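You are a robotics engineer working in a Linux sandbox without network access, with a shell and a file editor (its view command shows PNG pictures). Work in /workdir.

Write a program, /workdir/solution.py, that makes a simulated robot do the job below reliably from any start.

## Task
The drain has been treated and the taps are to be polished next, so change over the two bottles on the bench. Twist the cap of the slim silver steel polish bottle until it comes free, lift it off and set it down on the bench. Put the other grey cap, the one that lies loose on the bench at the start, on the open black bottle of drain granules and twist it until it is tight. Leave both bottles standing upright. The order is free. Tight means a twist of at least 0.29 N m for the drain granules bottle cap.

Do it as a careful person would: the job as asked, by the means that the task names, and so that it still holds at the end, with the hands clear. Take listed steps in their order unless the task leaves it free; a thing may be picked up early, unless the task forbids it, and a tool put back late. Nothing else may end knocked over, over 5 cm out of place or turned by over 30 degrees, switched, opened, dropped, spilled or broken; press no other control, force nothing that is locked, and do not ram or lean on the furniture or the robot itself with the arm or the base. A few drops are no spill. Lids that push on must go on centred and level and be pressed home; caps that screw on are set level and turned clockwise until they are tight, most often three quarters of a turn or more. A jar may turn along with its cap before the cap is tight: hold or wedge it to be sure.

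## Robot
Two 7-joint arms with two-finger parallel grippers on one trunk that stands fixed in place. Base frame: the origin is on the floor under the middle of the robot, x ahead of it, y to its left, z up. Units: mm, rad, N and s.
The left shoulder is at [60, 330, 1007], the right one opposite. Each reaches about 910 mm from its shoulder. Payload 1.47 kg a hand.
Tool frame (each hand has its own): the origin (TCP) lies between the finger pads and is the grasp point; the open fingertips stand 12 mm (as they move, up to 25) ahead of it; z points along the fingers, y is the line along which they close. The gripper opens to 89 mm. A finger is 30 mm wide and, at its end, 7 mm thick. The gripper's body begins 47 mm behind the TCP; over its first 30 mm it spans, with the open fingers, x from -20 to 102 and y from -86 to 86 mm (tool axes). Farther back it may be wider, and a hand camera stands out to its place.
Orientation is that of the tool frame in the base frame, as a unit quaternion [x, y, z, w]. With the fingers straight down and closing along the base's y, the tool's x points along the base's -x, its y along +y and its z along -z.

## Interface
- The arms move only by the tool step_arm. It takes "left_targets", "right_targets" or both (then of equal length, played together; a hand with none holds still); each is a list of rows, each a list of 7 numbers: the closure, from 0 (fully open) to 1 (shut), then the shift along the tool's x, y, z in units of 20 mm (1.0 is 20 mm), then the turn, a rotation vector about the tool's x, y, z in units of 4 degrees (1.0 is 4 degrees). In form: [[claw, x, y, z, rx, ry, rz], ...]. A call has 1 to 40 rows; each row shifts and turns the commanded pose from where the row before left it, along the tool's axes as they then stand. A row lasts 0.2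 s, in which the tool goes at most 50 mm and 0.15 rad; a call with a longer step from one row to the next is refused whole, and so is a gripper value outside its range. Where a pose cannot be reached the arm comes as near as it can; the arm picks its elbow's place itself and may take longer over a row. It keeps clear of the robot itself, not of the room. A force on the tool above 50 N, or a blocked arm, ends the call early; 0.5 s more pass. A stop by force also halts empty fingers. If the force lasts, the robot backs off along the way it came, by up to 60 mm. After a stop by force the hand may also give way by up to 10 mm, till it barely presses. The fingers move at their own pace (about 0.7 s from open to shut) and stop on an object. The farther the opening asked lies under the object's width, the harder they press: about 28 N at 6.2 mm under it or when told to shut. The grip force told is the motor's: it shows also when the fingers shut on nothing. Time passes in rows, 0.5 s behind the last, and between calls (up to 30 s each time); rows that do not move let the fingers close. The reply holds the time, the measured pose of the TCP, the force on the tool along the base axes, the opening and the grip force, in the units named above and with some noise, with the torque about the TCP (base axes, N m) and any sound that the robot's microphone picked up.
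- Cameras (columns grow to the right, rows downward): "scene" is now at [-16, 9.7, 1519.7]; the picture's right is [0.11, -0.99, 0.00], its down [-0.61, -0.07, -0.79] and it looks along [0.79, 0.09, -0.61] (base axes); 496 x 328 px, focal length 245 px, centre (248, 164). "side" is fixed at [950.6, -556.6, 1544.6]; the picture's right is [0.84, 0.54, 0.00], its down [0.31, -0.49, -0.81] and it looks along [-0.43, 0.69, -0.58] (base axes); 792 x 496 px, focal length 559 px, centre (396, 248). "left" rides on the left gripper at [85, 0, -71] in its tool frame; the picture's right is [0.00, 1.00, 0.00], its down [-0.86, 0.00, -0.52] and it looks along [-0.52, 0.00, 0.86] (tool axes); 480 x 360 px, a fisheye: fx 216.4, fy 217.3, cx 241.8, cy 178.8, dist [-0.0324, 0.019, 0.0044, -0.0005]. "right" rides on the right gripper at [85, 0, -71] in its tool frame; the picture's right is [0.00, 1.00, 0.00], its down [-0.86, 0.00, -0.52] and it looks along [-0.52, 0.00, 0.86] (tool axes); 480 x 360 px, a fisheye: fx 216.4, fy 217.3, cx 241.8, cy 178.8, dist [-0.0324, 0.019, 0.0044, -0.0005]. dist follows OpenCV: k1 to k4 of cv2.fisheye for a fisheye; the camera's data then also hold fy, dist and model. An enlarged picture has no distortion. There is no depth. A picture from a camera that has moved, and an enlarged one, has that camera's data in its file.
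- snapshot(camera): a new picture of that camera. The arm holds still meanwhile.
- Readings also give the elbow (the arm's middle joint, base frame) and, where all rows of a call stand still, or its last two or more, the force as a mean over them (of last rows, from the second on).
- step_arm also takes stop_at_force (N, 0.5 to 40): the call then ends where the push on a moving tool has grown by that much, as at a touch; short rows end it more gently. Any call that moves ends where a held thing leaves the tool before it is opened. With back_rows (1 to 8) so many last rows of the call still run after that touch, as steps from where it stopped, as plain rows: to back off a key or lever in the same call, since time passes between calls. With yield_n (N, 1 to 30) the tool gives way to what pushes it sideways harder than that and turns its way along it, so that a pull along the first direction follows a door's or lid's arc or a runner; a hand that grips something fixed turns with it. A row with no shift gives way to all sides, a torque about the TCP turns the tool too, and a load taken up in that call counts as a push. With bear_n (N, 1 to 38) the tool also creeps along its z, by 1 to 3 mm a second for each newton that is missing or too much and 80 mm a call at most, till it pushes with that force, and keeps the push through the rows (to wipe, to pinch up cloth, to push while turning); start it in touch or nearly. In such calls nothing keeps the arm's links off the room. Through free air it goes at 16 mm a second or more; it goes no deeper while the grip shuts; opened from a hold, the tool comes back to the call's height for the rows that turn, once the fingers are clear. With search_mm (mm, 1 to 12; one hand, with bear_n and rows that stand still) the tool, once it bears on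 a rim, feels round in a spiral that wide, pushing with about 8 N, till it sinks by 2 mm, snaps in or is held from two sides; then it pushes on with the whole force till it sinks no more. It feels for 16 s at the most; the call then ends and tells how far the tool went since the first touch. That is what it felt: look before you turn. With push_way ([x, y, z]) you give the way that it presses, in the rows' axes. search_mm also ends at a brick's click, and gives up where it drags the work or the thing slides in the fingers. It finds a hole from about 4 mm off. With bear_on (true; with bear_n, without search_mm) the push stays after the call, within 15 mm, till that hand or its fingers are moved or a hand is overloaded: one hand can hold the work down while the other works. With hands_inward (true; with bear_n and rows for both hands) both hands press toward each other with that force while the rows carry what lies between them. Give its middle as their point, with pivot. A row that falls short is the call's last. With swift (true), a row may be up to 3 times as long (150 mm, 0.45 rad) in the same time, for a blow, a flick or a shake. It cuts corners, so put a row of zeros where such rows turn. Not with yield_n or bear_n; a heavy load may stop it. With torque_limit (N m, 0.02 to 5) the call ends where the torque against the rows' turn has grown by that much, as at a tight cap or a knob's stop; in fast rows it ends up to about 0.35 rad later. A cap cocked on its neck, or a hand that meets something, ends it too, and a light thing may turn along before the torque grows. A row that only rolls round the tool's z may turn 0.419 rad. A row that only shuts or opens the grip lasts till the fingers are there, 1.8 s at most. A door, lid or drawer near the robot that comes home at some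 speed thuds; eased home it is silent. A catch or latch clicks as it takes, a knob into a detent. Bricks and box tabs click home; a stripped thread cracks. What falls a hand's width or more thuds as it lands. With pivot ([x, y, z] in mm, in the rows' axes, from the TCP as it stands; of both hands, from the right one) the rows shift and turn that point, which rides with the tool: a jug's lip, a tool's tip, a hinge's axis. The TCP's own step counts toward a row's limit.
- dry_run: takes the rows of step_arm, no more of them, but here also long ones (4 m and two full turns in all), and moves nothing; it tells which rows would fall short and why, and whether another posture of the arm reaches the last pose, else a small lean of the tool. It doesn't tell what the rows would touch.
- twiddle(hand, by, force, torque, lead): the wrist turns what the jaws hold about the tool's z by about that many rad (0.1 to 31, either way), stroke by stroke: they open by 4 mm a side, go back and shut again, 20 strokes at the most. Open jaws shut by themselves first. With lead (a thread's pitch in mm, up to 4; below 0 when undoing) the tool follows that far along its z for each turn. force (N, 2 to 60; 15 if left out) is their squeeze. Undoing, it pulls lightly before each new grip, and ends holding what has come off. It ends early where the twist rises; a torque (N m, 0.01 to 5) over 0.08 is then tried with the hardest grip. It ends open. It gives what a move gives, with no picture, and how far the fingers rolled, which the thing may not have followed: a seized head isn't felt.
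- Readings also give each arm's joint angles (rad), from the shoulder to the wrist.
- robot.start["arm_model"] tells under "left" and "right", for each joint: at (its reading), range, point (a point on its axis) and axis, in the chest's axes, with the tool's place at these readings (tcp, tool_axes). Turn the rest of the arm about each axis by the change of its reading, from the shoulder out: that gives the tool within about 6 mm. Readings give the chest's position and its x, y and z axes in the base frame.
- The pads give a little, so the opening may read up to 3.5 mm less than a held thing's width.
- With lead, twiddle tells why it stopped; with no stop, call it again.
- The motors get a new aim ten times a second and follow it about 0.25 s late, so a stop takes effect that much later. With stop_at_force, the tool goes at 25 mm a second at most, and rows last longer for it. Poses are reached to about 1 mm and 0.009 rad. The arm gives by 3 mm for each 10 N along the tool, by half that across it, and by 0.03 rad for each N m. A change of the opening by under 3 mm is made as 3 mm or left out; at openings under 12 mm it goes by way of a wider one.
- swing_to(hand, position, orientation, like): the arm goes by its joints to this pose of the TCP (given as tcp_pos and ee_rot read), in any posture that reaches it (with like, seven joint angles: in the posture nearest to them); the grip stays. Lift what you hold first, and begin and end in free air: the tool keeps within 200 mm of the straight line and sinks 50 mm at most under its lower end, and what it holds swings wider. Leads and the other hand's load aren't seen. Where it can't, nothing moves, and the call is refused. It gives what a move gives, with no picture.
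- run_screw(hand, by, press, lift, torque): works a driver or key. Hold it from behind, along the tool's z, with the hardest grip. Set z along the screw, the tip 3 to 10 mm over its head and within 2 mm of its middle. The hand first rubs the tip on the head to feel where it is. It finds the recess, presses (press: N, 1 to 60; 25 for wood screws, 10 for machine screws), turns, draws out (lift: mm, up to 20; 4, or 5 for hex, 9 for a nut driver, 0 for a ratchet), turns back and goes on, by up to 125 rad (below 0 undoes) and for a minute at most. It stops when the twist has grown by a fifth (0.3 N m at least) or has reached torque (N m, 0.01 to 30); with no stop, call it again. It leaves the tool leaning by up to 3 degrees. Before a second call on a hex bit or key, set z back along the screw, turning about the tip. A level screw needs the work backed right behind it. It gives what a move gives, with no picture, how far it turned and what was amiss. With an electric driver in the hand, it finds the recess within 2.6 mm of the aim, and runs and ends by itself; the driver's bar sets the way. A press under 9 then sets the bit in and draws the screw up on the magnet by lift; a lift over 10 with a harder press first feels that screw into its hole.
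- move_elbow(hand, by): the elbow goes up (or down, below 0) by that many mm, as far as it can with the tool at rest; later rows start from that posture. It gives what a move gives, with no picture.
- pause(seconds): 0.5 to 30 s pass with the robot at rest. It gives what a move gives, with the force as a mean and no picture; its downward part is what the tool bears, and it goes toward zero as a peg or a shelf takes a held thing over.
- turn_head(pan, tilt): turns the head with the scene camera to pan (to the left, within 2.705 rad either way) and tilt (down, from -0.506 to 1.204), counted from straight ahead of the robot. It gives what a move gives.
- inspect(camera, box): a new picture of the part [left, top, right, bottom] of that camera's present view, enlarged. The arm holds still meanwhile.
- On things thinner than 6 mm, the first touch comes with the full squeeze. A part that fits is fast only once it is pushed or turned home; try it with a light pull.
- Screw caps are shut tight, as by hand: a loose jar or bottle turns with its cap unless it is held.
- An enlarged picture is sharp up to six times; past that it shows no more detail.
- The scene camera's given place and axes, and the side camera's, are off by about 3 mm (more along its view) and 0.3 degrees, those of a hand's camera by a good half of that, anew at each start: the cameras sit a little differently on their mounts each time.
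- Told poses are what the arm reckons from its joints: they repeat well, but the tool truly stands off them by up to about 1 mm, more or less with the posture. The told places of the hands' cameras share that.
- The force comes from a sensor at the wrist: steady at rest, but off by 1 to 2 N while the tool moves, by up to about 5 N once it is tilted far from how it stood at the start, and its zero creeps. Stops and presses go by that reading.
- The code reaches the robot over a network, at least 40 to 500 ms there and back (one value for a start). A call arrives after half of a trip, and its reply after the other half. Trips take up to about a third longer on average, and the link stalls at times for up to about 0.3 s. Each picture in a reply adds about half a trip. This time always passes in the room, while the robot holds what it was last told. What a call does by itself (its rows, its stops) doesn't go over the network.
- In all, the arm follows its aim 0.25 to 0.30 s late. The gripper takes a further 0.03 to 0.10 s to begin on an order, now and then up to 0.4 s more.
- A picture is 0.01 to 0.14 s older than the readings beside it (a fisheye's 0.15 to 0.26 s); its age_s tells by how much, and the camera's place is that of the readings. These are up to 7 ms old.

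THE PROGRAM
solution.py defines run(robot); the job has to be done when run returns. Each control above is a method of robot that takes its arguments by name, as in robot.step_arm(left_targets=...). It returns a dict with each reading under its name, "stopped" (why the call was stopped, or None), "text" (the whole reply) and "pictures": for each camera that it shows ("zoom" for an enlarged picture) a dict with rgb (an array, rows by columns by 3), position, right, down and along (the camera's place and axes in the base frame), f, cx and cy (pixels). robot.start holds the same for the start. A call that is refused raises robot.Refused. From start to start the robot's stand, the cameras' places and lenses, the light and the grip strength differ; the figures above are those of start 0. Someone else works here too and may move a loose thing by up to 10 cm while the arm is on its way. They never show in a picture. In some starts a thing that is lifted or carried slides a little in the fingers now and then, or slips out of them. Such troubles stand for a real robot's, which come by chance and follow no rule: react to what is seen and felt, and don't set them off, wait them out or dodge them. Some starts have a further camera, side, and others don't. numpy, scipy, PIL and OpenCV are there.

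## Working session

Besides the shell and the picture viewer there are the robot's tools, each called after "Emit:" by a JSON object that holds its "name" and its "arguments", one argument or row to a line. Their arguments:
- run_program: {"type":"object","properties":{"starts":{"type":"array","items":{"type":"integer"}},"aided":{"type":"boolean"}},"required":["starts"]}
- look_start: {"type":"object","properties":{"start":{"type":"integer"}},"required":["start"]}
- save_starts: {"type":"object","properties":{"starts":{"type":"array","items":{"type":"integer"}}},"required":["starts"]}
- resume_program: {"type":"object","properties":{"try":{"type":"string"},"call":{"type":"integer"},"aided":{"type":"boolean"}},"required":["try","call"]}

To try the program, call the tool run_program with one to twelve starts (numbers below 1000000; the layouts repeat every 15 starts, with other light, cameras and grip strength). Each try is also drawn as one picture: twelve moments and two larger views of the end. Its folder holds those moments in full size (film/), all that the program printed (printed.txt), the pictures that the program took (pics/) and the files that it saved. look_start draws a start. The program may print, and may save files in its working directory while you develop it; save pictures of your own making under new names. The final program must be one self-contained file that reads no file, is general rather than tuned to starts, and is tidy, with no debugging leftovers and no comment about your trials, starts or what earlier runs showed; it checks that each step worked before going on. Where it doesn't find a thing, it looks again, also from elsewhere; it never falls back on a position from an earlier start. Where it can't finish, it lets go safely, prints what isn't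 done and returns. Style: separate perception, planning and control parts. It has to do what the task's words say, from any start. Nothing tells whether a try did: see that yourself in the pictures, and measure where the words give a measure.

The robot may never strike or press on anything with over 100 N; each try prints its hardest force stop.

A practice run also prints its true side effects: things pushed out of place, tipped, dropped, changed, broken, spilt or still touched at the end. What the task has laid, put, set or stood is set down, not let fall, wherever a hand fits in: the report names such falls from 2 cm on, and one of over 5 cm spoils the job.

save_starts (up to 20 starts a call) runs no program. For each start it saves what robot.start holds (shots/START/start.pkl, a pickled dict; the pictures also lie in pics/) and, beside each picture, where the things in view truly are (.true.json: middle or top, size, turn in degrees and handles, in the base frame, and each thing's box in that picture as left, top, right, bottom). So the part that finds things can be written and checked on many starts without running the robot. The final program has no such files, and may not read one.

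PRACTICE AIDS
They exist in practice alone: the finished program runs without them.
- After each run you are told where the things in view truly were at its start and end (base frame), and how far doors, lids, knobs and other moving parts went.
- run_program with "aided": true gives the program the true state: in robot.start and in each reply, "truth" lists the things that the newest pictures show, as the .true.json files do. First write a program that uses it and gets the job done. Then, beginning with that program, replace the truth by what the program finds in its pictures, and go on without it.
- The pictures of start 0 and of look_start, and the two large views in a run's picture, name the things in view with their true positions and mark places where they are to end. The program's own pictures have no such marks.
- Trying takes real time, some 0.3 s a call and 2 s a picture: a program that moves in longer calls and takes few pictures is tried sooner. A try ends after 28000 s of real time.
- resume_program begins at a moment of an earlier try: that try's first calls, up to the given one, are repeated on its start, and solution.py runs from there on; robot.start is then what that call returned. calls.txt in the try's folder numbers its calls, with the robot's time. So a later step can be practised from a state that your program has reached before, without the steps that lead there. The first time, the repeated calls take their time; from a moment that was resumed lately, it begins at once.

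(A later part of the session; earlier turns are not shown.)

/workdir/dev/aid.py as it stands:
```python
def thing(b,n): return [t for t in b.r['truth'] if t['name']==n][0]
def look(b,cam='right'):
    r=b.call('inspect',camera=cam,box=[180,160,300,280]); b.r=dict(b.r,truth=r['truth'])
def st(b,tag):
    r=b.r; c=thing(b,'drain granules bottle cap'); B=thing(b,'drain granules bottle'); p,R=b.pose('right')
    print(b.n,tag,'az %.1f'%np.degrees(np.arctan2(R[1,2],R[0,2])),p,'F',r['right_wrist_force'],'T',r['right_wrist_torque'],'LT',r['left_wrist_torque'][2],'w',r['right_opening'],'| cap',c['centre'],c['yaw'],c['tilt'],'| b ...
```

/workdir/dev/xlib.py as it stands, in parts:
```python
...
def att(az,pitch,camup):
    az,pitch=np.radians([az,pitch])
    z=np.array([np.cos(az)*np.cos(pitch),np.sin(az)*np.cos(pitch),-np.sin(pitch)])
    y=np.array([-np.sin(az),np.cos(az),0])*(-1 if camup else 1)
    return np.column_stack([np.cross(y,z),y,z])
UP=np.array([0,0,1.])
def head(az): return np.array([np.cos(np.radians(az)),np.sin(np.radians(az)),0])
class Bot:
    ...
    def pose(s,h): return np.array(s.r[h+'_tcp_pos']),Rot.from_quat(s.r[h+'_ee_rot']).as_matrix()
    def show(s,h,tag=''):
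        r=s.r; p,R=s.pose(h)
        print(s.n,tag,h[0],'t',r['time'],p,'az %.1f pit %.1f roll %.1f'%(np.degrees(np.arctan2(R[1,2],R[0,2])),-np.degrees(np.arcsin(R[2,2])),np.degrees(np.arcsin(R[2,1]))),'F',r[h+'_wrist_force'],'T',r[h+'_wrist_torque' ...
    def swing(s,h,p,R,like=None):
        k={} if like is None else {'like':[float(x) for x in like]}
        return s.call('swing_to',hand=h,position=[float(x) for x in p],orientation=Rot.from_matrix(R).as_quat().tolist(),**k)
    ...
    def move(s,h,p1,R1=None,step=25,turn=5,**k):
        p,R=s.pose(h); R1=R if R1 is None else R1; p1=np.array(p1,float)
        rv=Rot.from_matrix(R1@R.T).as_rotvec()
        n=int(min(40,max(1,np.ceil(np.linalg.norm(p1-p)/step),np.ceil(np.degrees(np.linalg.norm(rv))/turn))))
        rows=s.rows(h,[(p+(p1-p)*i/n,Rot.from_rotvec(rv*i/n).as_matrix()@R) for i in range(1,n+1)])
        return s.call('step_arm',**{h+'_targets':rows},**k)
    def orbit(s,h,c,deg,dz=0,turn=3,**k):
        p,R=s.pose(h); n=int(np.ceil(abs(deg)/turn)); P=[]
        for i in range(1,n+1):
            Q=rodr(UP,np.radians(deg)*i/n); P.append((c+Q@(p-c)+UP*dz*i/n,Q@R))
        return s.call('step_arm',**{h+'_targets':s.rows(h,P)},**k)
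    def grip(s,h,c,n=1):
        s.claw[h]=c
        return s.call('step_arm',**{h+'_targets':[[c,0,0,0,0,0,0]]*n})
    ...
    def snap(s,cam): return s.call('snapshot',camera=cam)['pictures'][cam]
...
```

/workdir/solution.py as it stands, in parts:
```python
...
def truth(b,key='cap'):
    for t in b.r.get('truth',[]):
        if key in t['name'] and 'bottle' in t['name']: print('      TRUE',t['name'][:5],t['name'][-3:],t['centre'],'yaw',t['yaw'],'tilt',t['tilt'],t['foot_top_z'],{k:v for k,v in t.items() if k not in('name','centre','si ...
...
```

Emit:
{"name": "resume_program", "arguments": {
  "try": "008_start2",
  "call": 17,
  "aided": true
}}

```text
start 2: the program ran to its end; ended at 85 s after 34 calls; force stops 0; side effects: drain granules is still touched; drain granules/cap is still touched; picture: runs/012_start2/film.png
truly, at the start (base frame, mm): steel polish bottle middle [740.0, 200.0, 966.0], turned -90.0 degrees; drain granules bottle middle [740.0, -20.0, 984.0], turned -90.0 degrees
truly, at the end (base frame, mm): steel polish bottle middle [740.0, 200.0, 966.0], turned -90.0 degrees; drain granules bottle middle [740.0, -19.0, 984.0], turned -88.0 degrees; drain granules bottle cap middle [742.0, -20.0, 1131.0], turned -52.0 degrees; heated roller middle [900.0, -49.0, 890.0], turned -90.0 degrees; heated roller middle [912.0, 3.0, 890.0], turned -90.0 degrees; heated roller middle [900.0, 55.0, 890.0], turned -90.0 degrees; heated roller middle [912.0, -101.0, 890.0], turned -90.0 degrees; steel polish bottle cap middle [740.0, 200.0, 1067.0], turned -90.0 degrees; make-up brush middle [863.0, 190.0, 870.0], turned -86.0 degrees; bench third top drawer middle [806.0, -70.0, 722.0], slid to 0.0 (shut 0.0, open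 400.0); bench jug middle [925.0, -200.0, 932.0], turned 0.0 degrees; teaspoon middle [980.0, 0.0, 867.0], turned -86.0 degrees; make-up brush middle [912.0, 190.0, 870.0], turned -95.0 degrees; wax block middle [970.0, 160.0, 867.0], turned -50.0 degrees; wax block middle [970.0, 210.0, 867.0], turned -70.0 degrees; roller heater switch middle [1062.0, -85.0, 900.0], slid to 0.0 (shut 0.0, open 18.0)
truly, parts that move: bench third top drawer slides from 0 (shut) to 400 (open) mm: 0 at the start, 0 to 0 on the way, 0 at the end; roller heater switch slides from 0 (shut) to 18 (open) mm: 0 at the start, 0 to 0 on the way, 0 at the end
.05  0.02 -0.09] t 40.0
 [0.  0.6 0. ] 1 0 err [-0.1 -0.6  0. ] [ 0.05  0.02 -0.09] t 40.8
      again [0. 0. 0.] 2 0 err [-0.1 -0.6  0. ] [ 0.05  0.02 -0.09] t 41.9
 [-1.  -0.6  0. ] 1 0 err [-0.1 -0.5 -0.1] [0. 0. 0.] t 42.7
      again [0. 0. 0.] 2 0 err [ 0.1 -0.6  0. ] [ 0.05  0.02 -0.09] t 43.7
 [0. 0. 6.] 3 0 err [ 0.2 -0.4 -0.6] [0. 0. 0.] t 44.9
      again [0. 0. 0.] 2 0 err [ 0.2 -0.5 -0.6] [0. 0. 0.] t 45.9
 [ 0.  0. 30.] 3 4 err [-0.1 -0.2 -0.7] [0. 0. 0.] t 47.9
 [ -0.  -0. -30.] 3 4 err [ 0.3 -0.5 -0.2] [0. 0. 0.] t 49.9
 [-0. -0. -6.] 3 4 err [ 0.2 -0.4 -0.4] [ 0.05  0.02 -0.09] t 51.9
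 [1. 0. 0.] 1 4 err [ 0.1 -0.3 -0.3] [ 0.05  0.02 -0.09] t 53.5
 [0.  0.6 0. ] 1 4 err [ 0.1 -0.9 -0.2] [ 0.05  0.02 -0.09] t 55.1
 [-1.  -0.6  0. ] 1 4 err [ 0.2 -0.4 -0.4] [ 0.05  0.02 -0.09] t 56.8
 [0. 0. 6.] 3 4 err [ 0.3 -0.7 -0.7] [ 0.05  0.02 -0.09] t 58.8
3 2.5 0 az 50.2 [ 735.   -25.4 1135.4] F [0.2, 0.2, 0.8] T [0.01, 0.08, 0.03] LT 0.08 w 33.2 | cap [741.0, -17.0, 1117.0] -52.0 1 | b [740.0, -20.0] -90.0 0
    step_arm stopped in row 3 (right hand): it sank and bears again, or is held from two sides; the commanded pose is now the measured one ['the right tool went since the first touch: [1.2, -3.0, -11.4]', 'stopped in row 3 (right hand): it sank and bears again, or is held from two sides; the commanded pose is now the measured one']
4 searched 71.3 az 50.5 [ 736.   -28.4 1123.9] F [-0.3, -0.3, 0.8] T [0.08, 0.02, 0.06] LT 0.12 w 33.2 | cap [742.0, -20.0, 1106.0] -52.0 1 | b [741.0, -20.0] -88.0 1
5 up az 50.2 [ 736.2  -28.3 1149. ] F [0.3, -0.1, 0.1] T [0.04, 0.07, 0.05] LT 0.08 w 33.2 | cap [742.0, -20.0, 1131.0] -52.0 0 | b [741.0, -20.0] -88.0 0
7 0 -3.0 az 49.7 [ 737.   -29.3 1135.3] F [0.4, 0.2, 0.6] T [0.05, 0.06, 0.04] LT 0.08 w 33.2 | cap [743.0, -21.0, 1117.0] -53.0 0 | b [741.0, -20.0] -88.0 0
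    step_arm stopped in row 3 (right hand): it sank and bears again, or is held from two sides; the commanded pose is now the measured one ['the right tool went since the first touch: [-1.9, 2.1, -11.7]', 'stopped in row 3 (right hand): it sank and bears again, or is held from two sides; the commanded pose is now the measured one']
8 searched 83.4 az 50.0 [ 734.9  -27.  1123.7] F [0.0, -0.6, 0.4] T [0.05, 0.07, 0.06] LT 0.08 w 33.2 | cap [741.0, -19.0, 1106.0] -52.0 0 | b [741.0, -19.0] -88.0 0
9 up az 50.0 [ 735.6  -27.6 1149. ] F [0.1, -0.3, 0.2] T [0.05, 0.06, 0.04] LT 0.07 w 33.2 | cap [742.0, -20.0, 1131.0] -52.0 0 | b [740.0, -19.0] -88.0 0
```

```bash
cd /workdir; head -12 runs/012_start2/printed.txt | cut -c1-170
```

```text
 [0. 0. 0.] 3 0 err [-0.1  0.1  0. ] [ 0.05  0.02 -0.09] t 30.4
 [0. 0. 0.] 3 0 err [-0.1  0.1  0. ] [ 0.05  0.02 -0.09] t 31.6
 [ 0.  0. 30.] 3 0 err [0.3 0.5 0.3] [ 0.05  0.02 -0.09] t 32.8
      again [0. 0. 0.] 2 0 err [ 0.2 -0.1 -0.8] [ 0.05  0.02 -0.09] t 33.8
 [ -0.  -0. -30.] 3 0 err [ 0.1 -0.7 -0.8] [ 0.05  0.02 -0.09] t 35.0
      again [0. 0. 0.] 2 0 err [-0.1 -0.4 -0.6] [0. 0. 0.] t 36.0
 [-0. -0. -6.] 3 0 err [-0.2 -0.4  0. ] [ 0.05  0.02 -0.09] t 37.2
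      again [0. 0. 0.] 2 0 err [-0.1 -0.4  0.2] [ 0.05  0.02 -0.09] t 38.2
 [1. 0. 0.] 1 0 err [ 0.  -0.1  0. ] [ 0.05  0.02 -0.09] t 39.0
      again [0. 0. 0.] 2 0 err [-0.1  0.   0. ] [ 0.05  0.02 -0.09] t 40.0
 [0.  0.6 0. ] 1 0 err [-0.1 -0.6  0. ] [ 0.05  0.02 -0.09] t 40.8
      again [0. 0. 0.] 2 0 err [-0.1 -0.6  0. ] [ 0.05  0.02 -0.09] t 41.9
```

```bash
cd /workdir; cat > dev/e11.py <<'EOF'
def st(b,tag):
    r=b.r; c=thing(b,'steel polish bottle cap'); B=thing(b,'steel polish bottle'); p,R=b.pose('right')
    print(b.n,tag,'az %.1f'%np.degrees(np.arctan2(R[1,2],R[0,2])),p[2],'F',r['right_wrist_force'],'T',r['right_wrist_torque'][2],'LT',r['left_wrist_torque'][2],'w',r['right_opening'],r['right_gripper_force'],'| cap',c['centre'],c['yaw'],c['tilt'],'| b',B['centre'],B['yaw'],B['tilt'])
def run(robot):
    b=Bot(robot)
    X=thing(b,'steel polish bottle')['centre'][0]
    B=np.array([X,200,860.])
    b.swing('right',[X-190,-300,1130],att(5,35,True),[0.26,-0.3,-0.24,2.44,0.14,0.04,-0.23])
    R=att(-40,20,False)
    b.swing('left',[X-170,350,1060],R,[-1.0,0.6,1.2,2.3,0.1,-0.2,2.2]); b.show('left')
    b.move('left',B+105*UP-120*R[:,2],R); b.snap('left')
    b.move('left',B+105*UP-6*R[:,2],R,step=15); b.grip('left',1); b.show('left')
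    p=b.pose('left')[0]; d=np.array([700-X,-50,0])
    b.move('left',p+5*UP,R); b.show('left'); b.move('left',p+5*UP+d,R,step=10); b.show('left')
    b.move('left',p+d-2*UP,R,step=1,stop_at_force=3); b.show('left')
    b.claw['right']=0.5
    B=np.array(thing(b,'steel polish bottle')['centre']); B[2]=860
    R=att(5,35,True)
    b.move('right',[600,-100,1170],R)
    b.move('right',B+260*UP-50*head(5),R); look(b); b.show('right')
    b.move('right',B+226*UP-9*head(5),R,step=10); look(b); st(b,'at')
    b.grip('right',1); st(b,'shut')
    for k in range(10):
        b.orbit('right',B,3); st(b,'undo')
    b.orbit('right',B,25,dz=0.3); st(b,'undo'); b.show('right'); b.snap('side')
    for k in range(9):
        r=b.move('right',b.pose('right')[0]+16*UP,step=1.5,stop_at_force=3); st(b,'pull')
        if not r['stopped']: break
        b.grip('right',0.5)
        p=B-9*head(5); p[2]=thing(b,'steel polish bottle cap')['centre'][2]+19
        b.move('right',p,R,turn=6); b.grip('right',1)
        b.orbit('right',B,55,dz=0.5); st(b,'undo')
    look(b); b.snap('side')
EOF
cat dev/xlib.py dev/aid.py dev/e11.py > solution.py
```

```text
(no output)
```

Emit:
{"name": "run_program", "arguments": {
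  "starts": [3],
  "aided": true
}}

```text
start 3: the program ran to its end; ended at 86 s after 50 calls; force stops 0; side effects: steel polish is still touched; steel polish/cap is still touched; picture: runs/013_start3/film.png
truly, at the start (base frame, mm): steel polish bottle middle [790.0, 200.0, 966.0], turned -90.0 degrees; drain granules bottle middle [790.0, -20.0, 984.0], turned -90.0 degrees
truly, at the end (base frame, mm): steel polish bottle middle [701.0, 151.0, 970.0], turned -86.0 degrees; drain granules bottle middle [790.0, -20.0, 984.0], turned -90.0 degrees; steel polish bottle cap middle [701.0, 151.0, 1088.0], turned -172.0 degrees; make-up brush middle [913.0, 190.0, 870.0], turned -86.0 degrees; make-up brush middle [962.0, 190.0, 870.0], turned -95.0 degrees; heated roller middle [950.0, 55.0, 890.0], turned -90.0 degrees; brush washer switch middle [958.0, 311.0, 893.0], slid to 0.0 (shut 0.0, open 18.0); heated roller middle [962.0, 3.0, 890.0], turned -90.0 degrees; heated roller middle [950.0, -49.0, 890.0], turned -90.0 degrees; wax block middle [1020.0, 160.0, 867.0], turned -50.0 degrees; wax block middle [1020.0, 210.0, 867.0], turned -70.0 degrees; drain granules bottle cap middle [770.0, -170.0, 869.0], turned -90.0 degrees; wax block middle [1020.0, 260.0, 867.0], turned -90.0 degrees; brush washer middle [970.0, 365.0, 898.0], turned -90.0 degrees; brush washer pad middle [970.0, 380.0, 893.0], turned to 0.0 degrees (shut 0.0, open 360.0); bench third top drawer middle [856.0, -70.0, 722.0], slid to 0.0 (shut 0.0, open 400.0)
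truly, parts that move: ultraviolet steriliser box start button slides from 0 (shut) to 3 (open) mm: -0 at the start, -0 to -0 on the way, -0 at the end; brush washer pad turns from 0 (shut) to 360 (open) degrees: 0 at the start, 0 to 0 on the way, 0 at the end; bench second top drawer slides from 0 (shut) to 400 (open) mm: 0 at the start, 0 to 0 on the way, 0 at the end; wax warmer dial turns from 0 (shut) to 180 (open) degrees: 0 at the start, 0 to 0 on the way, 0 at the end; brush washer switch slides from 0 (shut) to 18 (open) mm: 0 at the start, 0 to 0 on the way, 0 at the end; bench third top drawer slides from 0 (shut) to 400 (open) mm: 0 at the start, 0 to 0 on the way, 0 at the end
as the tool got ["stopped in row 4 (right hand): the force on the tool changed by as much as was asked; the commanded pose now lies on the row's line, as far along as the tool got"]
28 pull az 60.1 1086.4 F [0.2, 1.2, -0.1] T 0.02 LT -0.04 w 31.2 27.5 | cap [699.0, 151.0, 1068.0] -31.0 1 | b [700.0, 151.0, 967.0] -86.0 1
32 undo az 60.3 1088.1 F [-0.4, 1.4, 2.8] T 0.01 LT 0.02 w 31.2 28.0 | cap [699.0, 150.0, 1069.0] 24.0 0 | b [700.0, 151.0, 967.0] -86.0 0
    step_arm stopped in row 5 (right hand): the force on the tool changed by as much as was asked; the commanded pose now lies on the row's line, as far along as the tool got ["stopped in row 5 (right hand): the force on the tool changed by as much as was asked; the commanded pose now lies on the row's line, as far along as the tool got"]
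33 pull az 60.2 1087.8 F [0.0, 0.6, -0.9] T 0.06 LT -0.01 w 31.2 27.7 | cap [700.0, 150.0, 1069.0] 24.0 0 | b [701.0, 151.0, 967.0] -86.0 0
37 undo az 59.8 1088.3 F [-0.2, -0.3, 0.7] T 0.0 LT -0.03 w 31.2 27.8 | cap [700.0, 151.0, 1070.0] 78.0 0 | b [701.0, 151.0, 967.0] -86.0 0
    step_arm stopped in row 5 (right hand): the force on the tool changed by as much as was asked; the commanded pose now lies on the row's line, as far along as the tool got ["stopped in row 5 (right hand): the force on the tool changed by as much as was asked; the commanded pose now lies on the row's line, as far along as the tool got"]
38 pull az 59.6 1090.4 F [-0.2, -0.2, -2.0] T 0.02 LT -0.02 w 31.2 28.2 | cap [700.0, 151.0, 1071.0] 78.0 0 | b [701.0, 151.0, 969.0] -86.0 0
42 undo az 60.1 1090.6 F [0.9, -1.7, 0.9] T -0.02 LT 0.0 w 31.2 27.6 | cap [700.0, 152.0, 1072.0] 133.0 1 | b [701.0, 151.0, 968.0] -86.0 1
    step_arm stopped in row 5 (right hand): the force on the tool changed by as much as was asked; the commanded pose now lies on the row's line, as far along as the tool got ["stopped in row 5 (right hand): the force on the tool changed by as much as was asked; the commanded pose now lies on the row's line, as far along as the tool got"]
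43 pull az 60.1 1092.3 F [0.5, -0.7, -1.7] T 0.03 LT -0.02 w 31.2 28.3 | cap [700.0, 152.0, 1073.0] 133.0 1 | b [701.0, 151.0, 970.0] -86.0 1
47 undo az 60.3 1093.0 F [1.0, 0.4, 2.4] T 0.08 LT -0.01 w 31.2 27.8 | cap [700.0, 151.0, 1073.0] -172.0 1 | b [701.0, 151.0, 969.0] -86.0 1
48 pull az 60.1 1107.7 F [0.4, -0.2, -0.2] T 0.05 LT 0.01 w 31.2 28.3 | cap [701.0, 151.0, 1088.0] -172.0 0 | b [701.0, 151.0, 970.0] -86.0 1
    snapshot None ['taken']
```

```bash
cd /workdir; grep -v 'stopped in row\|taken' runs/013_start3/printed.txt | head -20 | cut -c1-190
```

```text
2  l t 7.5 [ 619.9  350.3 1059.7] az -40.1 pit 20.1 roll -0.1 F [-0.1, 0.0, 0.4] T [0.05, 0.07, -0.02] w 88.8 0.0 q [-1.75  1.03  1.72  2.34 -0.07  0.15  2.1 ]
6  l t 14.6 [785.7 204.  967.1] az -40.0 pit 20.3 roll -0.1 F [-0.3, 0.0, 0.2] T [0.04, 0.04, -0.02] w 43.5 27.5 q [-0.83  1.1   1.24  1.81  0.01 -0.11  2.02]
7  l t 15.4 [785.7 203.7 971.7] az -39.9 pit 19.9 roll 0.2 F [0.0, 0.0, -1.9] T [0.03, 0.05, -0.03] w 43.5 26.7 q [-0.84  1.09  1.24  1.81  0.01 -0.11  2.02]
8  l t 18.2 [695.3 154.9 973.7] az -40.2 pit 20.1 roll -0.1 F [0.4, 0.7, 1.4] T [0.12, 0.06, -0.03] w 42.9 27.0 q [-0.94  0.98  1.34  2.17  0.08 -0.36  2.05]
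9  l t 19.5 [695.2 154.9 973.7] az -40.3 pit 20.1 roll -0.1 F [-0.3, 0.4, 1.5] T [0.12, 0.1, 0.0] w 42.9 26.8 q [-0.94  0.98  1.34  2.18  0.08 -0.36  2.05]
12  r t 24.8 [ 651.4  146.1 1120.3] az 4.8 pit 35.2 roll -0.1 F [-0.3, 0.2, 0.0] T [-0.02, -0.03, -0.01] w 44.7 0.0 q [ 0.27  0.67  0.87  1.22 -1.42  1.05  1.32]
14 at az 5.3 1086.1 F [0.0, 0.4, 0.3] T -0.03 LT -0.02 w 44.7 0.0 | cap [699.0, 152.0, 1068.0] -86.0 1 | b [700.0, 151.0, 967.0] -86.0 1
15 shut az 5.4 1085.9 F [0.0, 0.4, 0.4] T 0.02 LT -0.05 w 31.2 27.4 | cap [699.0, 152.0, 1068.0] -86.0 1 | b [700.0, 151.0, 967.0] -86.0 1
16 undo az 7.7 1086.0 F [0.4, 2.1, 0.7] T -0.29 LT 0.29 w 31.2 27.8 | cap [699.0, 152.0, 1068.0] -84.0 1 | b [700.0, 151.0, 967.0] -85.0 1
17 undo az 10.5 1086.0 F [0.7, 2.0, 0.5] T -0.31 LT 0.3 w 31.2 28.1 | cap [699.0, 152.0, 1068.0] -81.0 1 | b [700.0, 151.0, 967.0] -85.0 1
18 undo az 13.9 1086.2 F [0.7, 1.9, 0.3] T -0.27 LT 0.28 w 31.2 27.4 | cap [699.0, 151.0, 1068.0] -78.0 1 | b [700.0, 151.0, 967.0] -85.0 1
19 undo az 16.9 1086.2 F [0.5, 2.1, 0.1] T -0.24 LT 0.2 w 31.2 27.0 | cap [699.0, 151.0, 1068.0] -75.0 1 | b [700.0, 151.0, 967.0] -86.0 1
20 undo az 19.8 1086.0 F [0.4, 1.5, 0.9] T -0.17 LT 0.19 w 31.2 28.2 | cap [699.0, 152.0, 1068.0] -72.0 1 | b [700.0, 151.0, 967.0] -86.0 1
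21 undo az 22.8 1086.0 F [0.0, 2.2, 0.8] T -0.14 LT 0.14 w 31.2 27.8 | cap [699.0, 151.0, 1068.0] -69.0 1 | b [700.0, 151.0, 967.0] -86.0 1
22 undo az 26.3 1086.0 F [0.7, 1.9, 0.6] T -0.09 LT 0.1 w 31.2 28.0 | cap [699.0, 151.0, 1068.0] -65.0 1 | b [700.0, 151.0, 967.0] -86.0 1
23 undo az 29.0 1086.0 F [0.2, 2.1, 0.6] T -0.08 LT 0.08 w 31.2 27.4 | cap [699.0, 151.0, 1068.0] -62.0 1 | b [700.0, 151.0, 967.0] -86.0 1
24 undo az 32.2 1086.2 F [0.3, 2.3, 1.9] T 0.05 LT -0.02 w 31.2 28.3 | cap [699.0, 151.0, 1068.0] -59.0 1 | b [700.0, 151.0, 967.0] -86.0 1
25 undo az 34.8 1086.2 F [0.3, 1.7, 1.5] T 0.0 LT 0.01 w 31.2 27.6 | cap [699.0, 151.0, 1068.0] -57.0 1 | b [700.0, 151.0, 967.0] -86.0 1
26 undo az 59.9 1086.3 F [0.3, 2.2, 2.9] T 0.01 LT -0.01 w 31.2 27.4 | cap [699.0, 151.0, 1068.0] -31.0 1 | b [700.0, 151.0, 967.0] -86.0 1
26  r t 39.3 [ 694.4  143.4 1086.3] az 59.9 pit 35.0 roll 0.1 F [0.3, 2.2, 2.9] T [-0.09, 0.23, 0.01] w 31.2 27.4 q [-0.17  1.1   1.38  1.23 -1.02  0.6  -0.05]
```

```bash
mkdir -p /workdir/dev/parts; cd /workdir; df -h . | tail -1
cat > dev/parts/p1_base.py <<'EOF'
"""Cap the drain granules bottle and uncap the steel polish bottle.

The left hand holds a bottle by its body. The right hand grips the cap from the
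side and turns it in strokes about the bottle's axis, so that the bottle can stay
on the bench. Lengths are in mm, angles in degrees, places in the base frame.
"""
from dataclasses import dataclass

import cv2
import numpy as np
from scipy.spatial.transform import Rotation

UP = np.array([0.0, 0.0, 1.0])


class Trouble(Exception):
    """A step cannot be done."""


class Slipped(Exception):
    """The thing in the hand has left it."""


# =============================================================================
# The things
# =============================================================================

@dataclass(frozen=True)
class BottleShape:
    name: str
    radius: float
    shoulder: float      # height at which the body begins to taper
    collar: float        # height at which the taper ends
    top: float           # height of the bare neck's rim
    cap_radius: float
    dark: bool


DRAIN = BottleShape("drain granules bottle", 30.0, 197.0, 228.0, 248.0, 17.0, True)
POLISH = BottleShape("steel polish bottle", 23.0, 168.0, 193.0, 213.0, 15.5, False)
NECK_RADIUS = 13.0       # of the drain granules bottle
CAP_HEIGHT = 18.0
CAP_OVER_RIM = 3.5       # a tight cap's top stands this far above the rim
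THREAD_LEAD = 3.0        # mm per turn


@dataclass
class Cap:
    """A cap on the bench."""
    centre: np.ndarray
    lie: str = "upright"     # "upright", "inverted" or "side"
    facing: float = 0.0      # on its side: the azimuth that its closed end faces


def heading(azimuth):
    a = np.radians(azimuth)
    return np.stack([np.cos(a), np.sin(a), np.zeros_like(a)], axis=-1)


def azimuth_of(vector):
    return float(np.degrees(np.arctan2(vector[1], vector[0])))


def wrap(angle):
    return (angle + 180.0) % 360.0 - 180.0


def apart(a, b):
    """Horizontal distance."""
    return np.linalg.norm((np.asarray(a) - np.asarray(b))[..., :2], axis=-1)


def at_height(point, z):
    return np.array([point[0], point[1], z])


EOF
cat > dev/parts/p3_plan.py <<'EOF'
# =============================================================================
# Planning
# =============================================================================
# A stance is [x, y, z, azimuth, pitch]: where a hand's work point is, and which
# way its fingers point. The line along which they close always stays level, so
# a blend of two stances with the same point is a pure turn about that point.

HOLD_HEIGHT = 105.0      # where the left hand holds a bottle
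HOLD_PITCH = 20.0
HOLD_OPENING = 86.0
HOLD_STANDOFF = 115.0
CAP_PITCH = 35.0
CAP_PLAY = 16.0          # how much wider than a cap the fingers open
TUMBLED_PITCH = 120.0    # pitch at which a cap has been turned over by a quarter
ARM_SPAN = 630.0         # usable distance from shoulder to wrist
STROKE = 56.0            # longest turn of a cap in one grip
SHORTEST_STROKE = 24.0
MARGIN = 15.0            # room wanted between a hand and anything else


def stance(point, azimuth, pitch):
    return np.array([*point, azimuth, pitch], dtype=float)


def shifted(base, offset):
    return base + np.r_[offset, 0.0, 0.0]


def blend(a, b, step, turn):
    """Stances from a (left out) to b, at most `step` mm and `turn` degrees apart."""
    gap = b - a
    count = int(np.ceil(max(np.linalg.norm(gap[:3]) / step, np.hypot(*gap[3:]) / turn, 1e-6)))
    return a + gap * np.arange(1, count + 1)[:, None] / count


@dataclass
class Hand:
    """The geometry of one arm and its gripper."""
    name: str
    shoulder: np.ndarray
    camera_up: bool
    work_point: np.ndarray   # in the tool frame

    def pose(self, stances):
        """TCP positions and tool axes (as columns) for one or more stances."""
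        stances = np.asarray(stances)
        pitch = np.radians(stances[..., 4:5])
        z = heading(stances[..., 3]) * np.cos(pitch) - UP * np.sin(pitch)
        y = heading(stances[..., 3] + (-90.0 if self.camera_up else 90.0))
        axes = np.stack([np.cross(y, z), y, z], axis=-1)
        return stances[..., :3] - axes @ self.work_point, axes

    def stance_at(self, position, axes):
        azimuth = wrap(azimuth_of(axes[:, 1]) + (90.0 if self.camera_up else -90.0))
        pitch = np.degrees(np.arctan2(-axes[2, 2], axes[:, 2] @ heading(azimuth)))
        return stance(position + axes @ self.work_point, azimuth, pitch)

    def wrist(self, stances):
        tcp, axes = self.pose(stances)
        z = axes[..., 2]
        hub = tcp - 247.0 * z
        across = self.shoulder - hub
        across = across - z * np.sum(across * z, axis=-1, keepdims=True)
        return hub + 76.0 * across / (np.linalg.norm(across, axis=-1, keepdims=True) + 1e-6)

    def reaches(self, stances):
        return np.linalg.norm(self.wrist(stances) - self.shoulder, axis=-1) <= ARM_SPAN

    def bearing(self, point):
        return azimuth_of(point - self.shoulder)

    def balls(self, stances, opening):
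        """Centres and radii of balls that enclose the gripper, wrist and forearm."""
        half = opening / 2
        one_side = np.array([[8, half + 3, 16, 8], [-8, half + 3, 16, 8], [8, half + 6, -2, 9],
                             [-8, half + 6, -2, 9], [0, half + 12, -22, 15],
                             [0, half + 25, -48, 18], [0, 30, -74, 28], [0, 16, -112, 40]])
        local = np.vstack([one_side, one_side * [1, -1, 1, 1],
                           [[85, 0, -80, 25], [55, 0, -100, 18], [-34, 0, -102, 30],
                            [0, 0, -160, 45], [0, 0, -205, 45], [0, 0, -250, 50]]])
        tcp, axes = self.pose(stances)
        centres = tcp[..., None, :] + local[:, :3] @ np.swapaxes(axes, -1, -2)
        wrist = self.wrist(stances)[..., None, :]
        forearm = wrist + (self.shoulder - wrist) * np.array([[0.0], [0.13], [0.26]])
        return np.concatenate([centres, forearm], axis=-2), np.r_[local[:, 3], 60, 55, 55]


class Obstacles:
    """What a hand must keep clear of: upright cylinders and the other hand."""

    def __init__(self, bottles=(), caps=(), balls=None):
        posts = [(*cap.centre[:2], 20.0, cap.centre[2] + 17.0) for cap in caps]
        for shape, foot in bottles:
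            posts.append((*foot[:2], shape.radius, foot[2] + shape.shoulder + 15.0))
            posts.append((*foot[:2], shape.cap_radius + 2.0, foot[2] + shape.top + 7.0))
        self.posts = np.array(posts).reshape(-1, 4)
        self.balls = balls

    def gap(self, centres, radii):
        """The least distance to any obstacle, for each set of balls."""
        least = np.full(centres.shape[:-2], 200.0)
        for x, y, radius, top in self.posts:
            beside = apart(centres, [x, y, 0.0]) - radius
            above = centres[..., 2] - top
            distance = (np.hypot(np.maximum(beside, 0), np.maximum(above, 0))
                        + np.minimum(np.maximum(beside, above), 0))
            least = np.minimum(least, (distance - radii).min(axis=-1))
        if self.balls is not None:
            others, other_radii = self.balls
            distance = np.linalg.norm(centres[..., None, :] - others, axis=-1)
            least = np.minimum(least, (distance - radii[:, None] - other_radii).min(axis=(-1, -2)))
        return least

    def room(self, hand, stances, opening):
        """The gap for each stance; one that is out of reach counts as deeply blocked."""
        return np.where(hand.reaches(stances), self.gap(*hand.balls(stances, opening)), -100.0)


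def plan_route(hand, start, goal, opening, obstacles, bench):
    """Via points from start to goal: straight if that is clear, else back and over."""
    def backed(base, distance, height):
        via = shifted(base, -distance * heading(base[3]))
        via[2] = max(via[2], height)
        return via

    def room(vias):
        legs = zip([start] + vias[:-1], vias)
        path = np.vstack([blend(a, b, 10.0, 4.0) for a, b in legs])
        return obstacles.room(hand, path, opening).min()

    def length(vias):
        return np.linalg.norm(np.diff([start] + vias, axis=0)[:, :3], axis=1).sum()

    higher = max(start[2], goal[2])
    routes = [[goal]]
    for height in (higher, max(higher, bench + 300.0), max(higher, bench + 360.0)):
        for leave in (0.0, 50.0, 110.0):
            for arrive in (0.0, 50.0, 110.0):
                routes.append([backed(start, leave, 0.0), backed(start, leave, height),
                               backed(goal, arrive, height), backed(goal, arrive, 0.0), goal])
    ends = obstacles.room(hand, np.array([start, goal]), opening).min()
    wanted = min(MARGIN + 10.0, ends - 1.0)
    routes.sort(key=length)
    best = max(routes, key=lambda vias: min(room(vias), wanted))
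    if room(best) < min(0.0, wanted):
        raise Trouble(f"no clear way for the {hand.name} hand")
    return best


def hold_stance(foot, azimuth, standoff=0.0):
    return stance(foot + HOLD_HEIGHT * UP - standoff * heading(azimuth), azimuth, HOLD_PITCH)


def plan_hold(hand, foot, obstacles, wanted=-40.0):
    """The azimuth from which to take a bottle, or None."""
    def merit(azimuth):
        path = np.array([hold_stance(foot, azimuth, s) for s in np.linspace(0, HOLD_STANDOFF, 7)])
        room = obstacles.room(hand, path, HOLD_OPENING).min()
        return min(room, 35.0) - 0.15 * abs(azimuth - wanted) if room > 4.0 else -np.inf

    best = max(np.arange(-60.0, 16.0, 4.0), key=merit)
    return best if np.isfinite(merit(best)) else None


def plan_stroke(hand, shape, foot, obstacles):
    """The lowest and highest azimuth between which a bottle's cap can be turned."""
    azimuths = np.arange(-30.0, 77.0, 4.0)
    clear = np.ones(len(azimuths), bool)
    for rise in (0.0, 30.0):
        point = foot + (shape.top - 4.0 + rise) * UP
        stances = np.array([stance(point, a, CAP_PITCH) for a in azimuths])
        clear &= obstacles.room(hand, stances, 2 * shape.cap_radius + CAP_PLAY) >= MARGIN
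    natural = hand.bearing(foot)
    strokes = [(low, high) for i, low in enumerate(azimuths) for j, high in enumerate(azimuths)
               if 0 <= high - low <= STROKE and clear[i:j + 1].all()]
    return max(strokes, default=(natural, natural),
               key=lambda s: s[1] - s[0] - 0.05 * abs(sum(s) / 2 - natural))


def plan_work_place(holder, turner, shape, foot, azimuth, bottles, caps, floor):
    """Where to stand a held bottle so that its cap can be turned, and the stroke there."""
    others = Obstacles(bottles, caps)
    steps = np.arange(-200.0, 201.0, 20.0)
    places = sorted((foot + [dx, dy, 0.0] for dx in steps for dy in steps),
                    key=lambda place: apart(place, foot))
    best, best_merit = None, -np.inf
    for place in places:
        way = apart(place, foot)
        if STROKE - 0.12 * way <= best_merit:
            break
        hold = hold_stance(place, azimuth)
        if way > 0:
            path = blend(hold_stance(foot, azimuth), hold, 10.0, 4.0)
            track = path[:, :3] - (HOLD_HEIGHT - 15.0) * UP
            if (floor.free(place) < shape.radius + 12.0 or floor.inside(place) < 60.0
                    or floor.free(track).min() < shape.radius
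                    or others.gap(track[:, None], np.array([shape.radius])).min() < 8.0
                    or others.room(holder, path, 2 * shape.radius).min() < 8.0):
                continue
        around = Obstacles(bottles, balls=holder.balls(hold, 2 * shape.radius))
        low, high = plan_stroke(turner, shape, place, around)
        merit = high - low - 0.12 * way - (8.0 if way > 0 else 0.0)
        if high - low >= SHORTEST_STROKE and merit > best_merit:
            best, best_merit = (place, (low, high)), merit
    if best is None:
        raise Trouble(f"no place where the cap of the {shape.name} can be turned")
    return best


def descent(point, azimuth, pitch=CAP_PITCH):
    """The stances of a hand that comes straight down on a point."""
    return np.array([stance(point + rise * UP, azimuth, pitch) for rise in (0.0, 30.0, 60.0)])


def plan_pick(hand, cap, radius, obstacles):
    """The azimuth from which to pick up a cap, or None.

    A cap on its side is best taken across its diameter with the closed end toward
    the hand, for then one quarter turn stands it upright."""
    natural = hand.bearing(cap.centre)
    if cap.lie == "side":
        options = [(wrap(cap.facing + turn), cost)
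                   for turn, cost in ((180.0, 0.0), (90.0, 15.0), (-90.0, 15.0), (0.0, 20.0))]
    else:
        options = [(natural + turn, 0.15 * abs(turn)) for turn in np.arange(-72.0, 73.0, 6.0)]

    def merit(option):
        azimuth, cost = option
        room = obstacles.room(hand, descent(cap.centre, azimuth), 2 * radius + CAP_PLAY).min()
        usable = room > 2.0 and -75.0 <= azimuth <= 115.0
        return min(room, 25.0) - cost if usable else -np.inf

    best = max(options, key=merit)
    return best[0] if np.isfinite(merit(best)) else None


def bench_places(floor, near, span, z):
    """Clear places for a cap, the best first: close by and well in from the edge."""
    steps = np.arange(-span, span + 1.0, 15.0)
    places = np.array([[near[0] + dx, near[1] + dy, z] for dx in steps for dy in steps])
    places = places[(floor.free(places) >= 48.0) & (floor.inside(places) >= 55.0)]
    cost = apart(places, near) + 3.0 * np.maximum(125.0 - floor.inside(places), 0.0)
    return places[np.argsort(cost)]


def plan_set_down(hand, near, radius, obstacles, keep_off, floor):
    """A stance in which to set a cap down, at least 75 mm from the keep_off points."""
    for place in bench_places(floor, near, 390.0, floor.height + CAP_HEIGHT / 2):
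        if apart(keep_off, place).min() < 75.0:
            continue
        for azimuth in hand.bearing(place) + np.array([0.0, -15.0, 15.0, -30.0, 30.0]):
            path = descent(place, azimuth)
            if obstacles.room(hand, path, 2 * radius + CAP_PLAY).min() >= MARGIN + 10.0:
                return path[0]
    raise Trouble("no free place on the bench for the cap")


def plan_tumble(hand, near, radius, obstacles, floor):
    """A place and azimuth at which the hand can pitch a cap over by a quarter turn."""
    for place in bench_places(floor, near, 600.0, floor.height + radius):
        azimuth = hand.bearing(place) + 84.0
        sweep = [descent(place, azimuth, p) for p in np.linspace(CAP_PITCH, TUMBLED_PITCH, 5)]
        path = np.vstack(sweep + [descent(place + 25.0 * heading(azimuth - 84.0), azimuth)])
        if obstacles.room(hand, path, 2 * radius + CAP_PLAY).min() >= MARGIN + 10.0:
            return place, azimuth
    raise Trouble("no free place on the bench to turn the cap over")


EOF
cat > dev/parts/p4_ctrl.py <<'EOF'
# =============================================================================
# Control
# =============================================================================

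FULL_OPENING = 88.9


class Link:
    """The robot, with its newest readings."""

    def __init__(self, robot):
        self.robot = robot
        self.readings = robot.start

    def call(self, control, **arguments):
        reply = getattr(self.robot, control)(**arguments)
        if "left_tcp_pos" in reply:
            self.readings = reply
        return reply

    def settle(self):
        self.call("pause", seconds=0.5)


class Arm:
    """Moves one hand from stance to stance, keeping track of the commanded pose."""

    def __init__(self, link, hand):
        self.link = link
        self.hand = hand
        self.aim = self.measured()
        self.closure = 0.0
        self.loaded = False

    def reading(self, what):
        return np.array(self.link.readings[f"{self.hand.name}_{what}"], dtype=float)

    def measured(self):
        return self.reading("tcp_pos"), Rotation.from_quat(self.reading("ee_rot")).as_matrix()

    @property
    def stance(self):
        return self.hand.stance_at(*self.aim)

    @property
    def true_stance(self):
        return self.hand.stance_at(*self.measured())

    @property
    def opening(self):
        return float(self.reading("opening"))

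    def balls(self):
        return self.hand.balls(self.stance, self.opening)

    def swing(self, goal, posture):
        position, axes = self.hand.pose(goal)
        self.link.call("swing_to", hand=self.hand.name, position=position.tolist(),
                       orientation=Rotation.from_matrix(axes).as_quat().tolist(), like=posture)
        self.aim = self.measured()

    def _send(self, rows, **options):
        rows = [[self.closure, *map(float, row)] for row in rows]
        return self.link.call("step_arm", **{f"{self.hand.name}_targets": rows}, **options)

    def follow(self, path, **options):
        """Go through the stances. Returns why the arm stopped early, or None."""
        for first in range(0, len(path), 40):
            positions, axes = self.hand.pose(np.asarray(path[first:first + 40]))
            positions = np.concatenate([self.aim[0][None], positions])
            axes = np.concatenate([self.aim[1][None], axes])
            back = np.swapaxes(axes[:-1], 1, 2)
            shifts = np.einsum("nij,nj->ni", back, np.diff(positions, axis=0))
            turns = Rotation.from_matrix(back @ axes[1:]).as_rotvec(degrees=True)
            reply = self._send(np.hstack([shifts / 20.0, turns / 4.0]), **options)
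            self.aim = positions[-1], axes[-1]
            stopped = reply["stopped"]
            if stopped:
                self._resume(stopped, positions, axes)
            self.check_load()
            if stopped:
                return stopped
        return None

    def _resume(self, stopped, positions, axes):
        """Work out where a stop has left the commanded pose."""
        self.aim = self.measured()
        line = positions[-1] - positions[0]
        if "on the row's line" in stopped and line @ line > 1e-6:
            share = (self.aim[0] - positions[0]) @ line / (line @ line)
            row = int(np.clip(round(share * (len(axes) - 1)), 1, len(axes) - 1))
            self.aim = positions[0] + share * line, axes[row]

    def check_load(self):
        if self.loaded and self.opening < 12.0:
            self.loaded = False
            raise Slipped

    def move(self, *vias, step=25.0, turn=5.0):
        """A move through free air, which has to arrive."""
        for _ in range(2):
            legs = zip([self.stance, *vias[:-1]], vias)
            stopped = self.follow(np.vstack([blend(a, b, step, turn) for a, b in legs]))
            if self.loaded:
                self.grip()
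            if stopped:
                break
            error = self.true_stance - vias[-1]
            if np.linalg.norm(error[:3]) < 4.0 and np.abs(error[3:]).max() < 2.5:
                return
            self.aim, vias = self.measured(), vias[-1:]
        raise Trouble(f"the {self.hand.name} hand did not get where it was sent: {stopped}")

    def feel(self, offset, force, step=1.5):
        """Move along a line until something resists. Returns whether it did."""
        path = blend(self.stance, shifted(self.stance, offset), step, 5.0)
        return self.follow(path, stop_at_force=force) is not None

    def search_down(self, force, width):
        """Bear down on a rim and feel round for the way in."""
        self._send(np.zeros((3, 6)), bear_n=force, search_mm=width,
                   push_way=(self.aim[1].T @ -UP).tolist())
        self.aim = self.measured()
        self.check_load()

    def open(self, width):
        self.loaded = False
        self.closure = float(np.clip(1.0 - width / FULL_OPENING, 0.0, 1.0))
        self._still(1)

    def grip(self):
        """Shut the fingers. Returns the width of what they hold."""
        self.closure = 1.0
        self._still(1)
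        self.check_load()
        return self.opening

    def _still(self, rows):
        if self._send(np.zeros((rows, 6)))["stopped"]:
            self.aim = self.measured()


EOF
cat > dev/spy.py <<'EOF'
import pickle
class Spy:
    """dev only: logs pictures with truth"""
    def __init__(s,robot):
        s.r=robot; s.start=robot.start; s.Refused=robot.Refused; s.log=[]; s.tag=''; s.n=0; s.truth={}; s.last=robot.start; s.note(robot.start)
    def note(s,rep):
        s.fresh={t['name']:t for t in rep.get('truth',[]) if 'bottle' in t['name']}; s.truth.update(s.fresh)
    def __getattr__(s,name):
        f=getattr(s.r,name)
        def g(**k):
            rep=f(**k); s.n+=1; s.note(rep)
            if 'left_tcp_pos' in rep: s.last=rep
            if rep.get('stopped') and 'as much as was asked' not in rep['stopped']: print('   [%d %s: %s]'%(s.n,name,rep['stopped'][:90]))
            for l in rep['text'].split('\n'):
                if any(w in l for w in('sound','short','thud','click','crack','heard')): print('   [%d %s]'%(s.n,l[:140]))
            for c,p in rep.get('pictures',{}).items():
                q=dict(p); q['rgb']=cv2.imencode('.png',p['rgb'])[1]
                s.log.append(dict(tag=s.tag,n=s.n,cam=k.get('camera'),pic=q,truth=dict(s.truth),fresh=list(s.fresh),read={a:b for a,b in s.last.items() if a.startswith(('left_','right_'))}))
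            return rep
        return g
    def save(s): pickle.dump(s.log,open('log.pkl','wb'))
np.set_printoptions(precision=1,suppress=True,linewidth=200)
EOF
cat > dev/collect.py <<'EOF'
def proj(p,X):
    q=np.asarray(X,float)-p['position']; x,y,z=q@p['right'],q@p['down'],q@p['along']
    if p.get('model')=='fisheye':
        r=np.hypot(x,y); t=np.arctan2(r,z); k=p['dist']; td=t*(1+k[0]*t**2+k[1]*t**4+k[2]*t**6+k[3]*t**8)
        return np.stack([p['cx']+p['f']*td*x/r,p['cy']+p['fy']*td*y/r],-1)
    return np.stack([p['cx']+p['f']*x/z,p['cy']+p.get('fy',p['f'])*y/z],-1)
def run(robot):
    S=Spy(robot)
    try: go(S)
    except Slipped: print('SLIPPED at',S.n); S.tag='slipped'; S.snapshot(camera='right')
    finally: S.save()
def go(S):
    L=Link(S); rng=np.random.default_rng(int(S.start['pictures']['scene']['f']*10))
    lh=Hand('left',np.array([60,330,1007.]),False,np.array([0,0,6.])); rh=Hand('right',np.array([60,-330,1007.]),True,np.array([-9.9,0,17.9]))
    l,r=Arm(L,lh),Arm(L,rh)
    def snap(c,tag): S.tag=tag; return L.call('snapshot',camera=c)['pictures'][c]
    def zoom(c,box,tag): S.tag=tag; return L.call('inspect',camera=c,box=[int(x) for x in box])['pictures']['zoom']
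    def rzoom(X,h,tag):
        p,R=r.measured(); fake=dict(S.start['pictures']['right']); fake.update(position=p+R@[85,0,-71],right=R@[0,1,0],down=R@[-.8566,0,-.516],along=R@[-.516,0,.8566])
        u,v=proj(fake,X); return zoom('right',[u-h,v-h,u+h,v+h],tag)
    def T(n): return np.array(S.truth[n]['centre'])
    def foot(sh): return at_height(T(sh.name),860)
    r.swing(stance([480,-330,1200],10,35),[0.26,-0.5,-0.24,2.44,0.14,0.04,-0.23])
    l.swing(stance([480,340,1200],-40,20),[-1.8,0.8,1.8,2.5,-0.1,0.0,2.2])
    print(r.reading('joint angles'),l.reading('joint angles'),r.reading('elbow'),l.reading('elbow'))
    L.call('turn_head',pan=0.0,tilt=0.64)
    sc=snap('scene','ready_scene')
    uv=proj(sc,[[x,y,z] for x in(560,900) for y in(-330,330) for z in(860,1110)]); box=[*uv.min(0),*uv.max(0)]
    zoom('scene',box,'ready_zoom'); snap('right','ready_right')
    ob=lambda *sh,**k:Obstacles([(s,foot(s)) for s in sh],**k)
    for sh,other in((POLISH,DRAIN),(DRAIN,POLISH)):
        for i in range(3):
            F=foot(sh); az=plan_hold(lh,F,ob(other))
            l.move(*plan_route(lh,l.stance,hold_stance(F,az,HOLD_STANDOFF),86,ob(DRAIN,POLISH),860))
            snap('left','standoff_'+sh.name[:5])
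            if apart(F,foot(sh))<3: break
            print('MOVED',sh.name,F,foot(sh),S.n)
    zoom('scene',box,'standoff_zoom')
    l.move(hold_stance(F,az),step=12); snap('left','hold_drain'); print('hold az',az,l.grip())
    low,high=plan_stroke(rh,DRAIN,F,ob(POLISH,balls=l.balls())); print('stroke',low,high)
    r.open(50)
    for a in(low,high):
        top=foot(DRAIN)+248*UP
        r.move(*plan_route(rh,r.stance,stance(top+22*UP-48*heading(a),a,35),50,ob(DRAIN,POLISH,balls=l.balls()),860)); rzoom(top-8*UP,38,'neck')
    top=foot(POLISH)+216*UP
    for a in (20,):
        top=foot(POLISH)+216*UP; st=stance(top+22*UP-60*heading(a),a,35)
        if rh.reaches(st):
            r.move(*plan_route(rh,r.stance,st,50,ob(DRAIN,POLISH,balls=l.balls()),860)); rzoom(top-8*UP,38,'polishcap')
    zoom('scene',box,'held_zoom')
    snap('right','high_right')
    CN='drain granules bottle cap'
    K=T(CN) if CN in S.truth else foot(DRAIN)+[-20,-150,9]
    facing=None
    for k in range(5):
        O=ob(DRAIN,POLISH,balls=l.balls())
        for i in range(3):
            cap=Cap(K); az=plan_pick(rh,cap,17,O) if k in(0,2,4) else taz
            r.move(*plan_route(rh,r.stance,stance(K+60*UP-55*heading(az),az,35),50,O,860))
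            snap('right',f'cap_snap{k}'); rzoom(T(CN) if CN in S.truth else K,42,f'cap_zoom{k}')
            if apart(K,T(CN))<4: break
            print('MOVED cap',K,T(CN),S.n); K=T(CN)
        print(k,S.truth[CN]['centre'],'tilt',S.truth[CN]['tilt'],'az',az)
        if k in(1,3):
            for a in rng.uniform(-30,70,2):
                r.move(stance(K+rng.uniform(55,90)*UP-55*heading(a),a,35)); rzoom(T(CN),42,f'cap_zoom{k}')
            r.move(stance(K+60*UP-55*heading(az),az,35))
        if k in(1,2):
            here=r.stance; r.move(stance([480,-330,1200],10,35)); zoom('scene',box,f'tipped_zoom{k}'); snap('right',f'tipped_right{k}'); r.move(here)
        if k==4: break
        K=T(CN); side=k in(1,3)
        g=stance(K,az,35)
        if side: g=shifted(g,-rh.pose(g)[1]@np.array([9.9,0,1.1]))
        r.move(shifted(g,25*UP),shifted(g,(1 if side else 0.3)*UP),step=12)
        if k==0: rzoom(K+9*UP,45,'between')
        w=r.grip(); r.loaded=True
        if k==0: rzoom(K+9*UP,45,'gripped')
        place=np.array([min(foot(DRAIN)[0]-50,715),-300,877.]); taz=rh.bearing(place)+84
        r.move(shifted(r.stance,20*UP),stance(place+20*UP,taz,35),stance(place+20*UP,taz,120),step=15,turn=6)
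        t=r.feel(-40*UP,2.5); print('   w',w,'touch',t,r.stance,'cap',T(CN),S.truth[CN]['tilt'],r.reading('joint angles'))
        r.open(52); r.move(shifted(r.stance,45*UP),stance(place+60*UP,taz,35),turn=7)
        K=place.copy(); K[2]=877 if k in(0,2) else 869
EOF
cat dev/parts/p1_base.py dev/parts/p3_plan.py dev/parts/p4_ctrl.py dev/spy.py dev/collect.py > solution.py
```

```text
/dev/vda        252G  1.5G   80G   2% /
```

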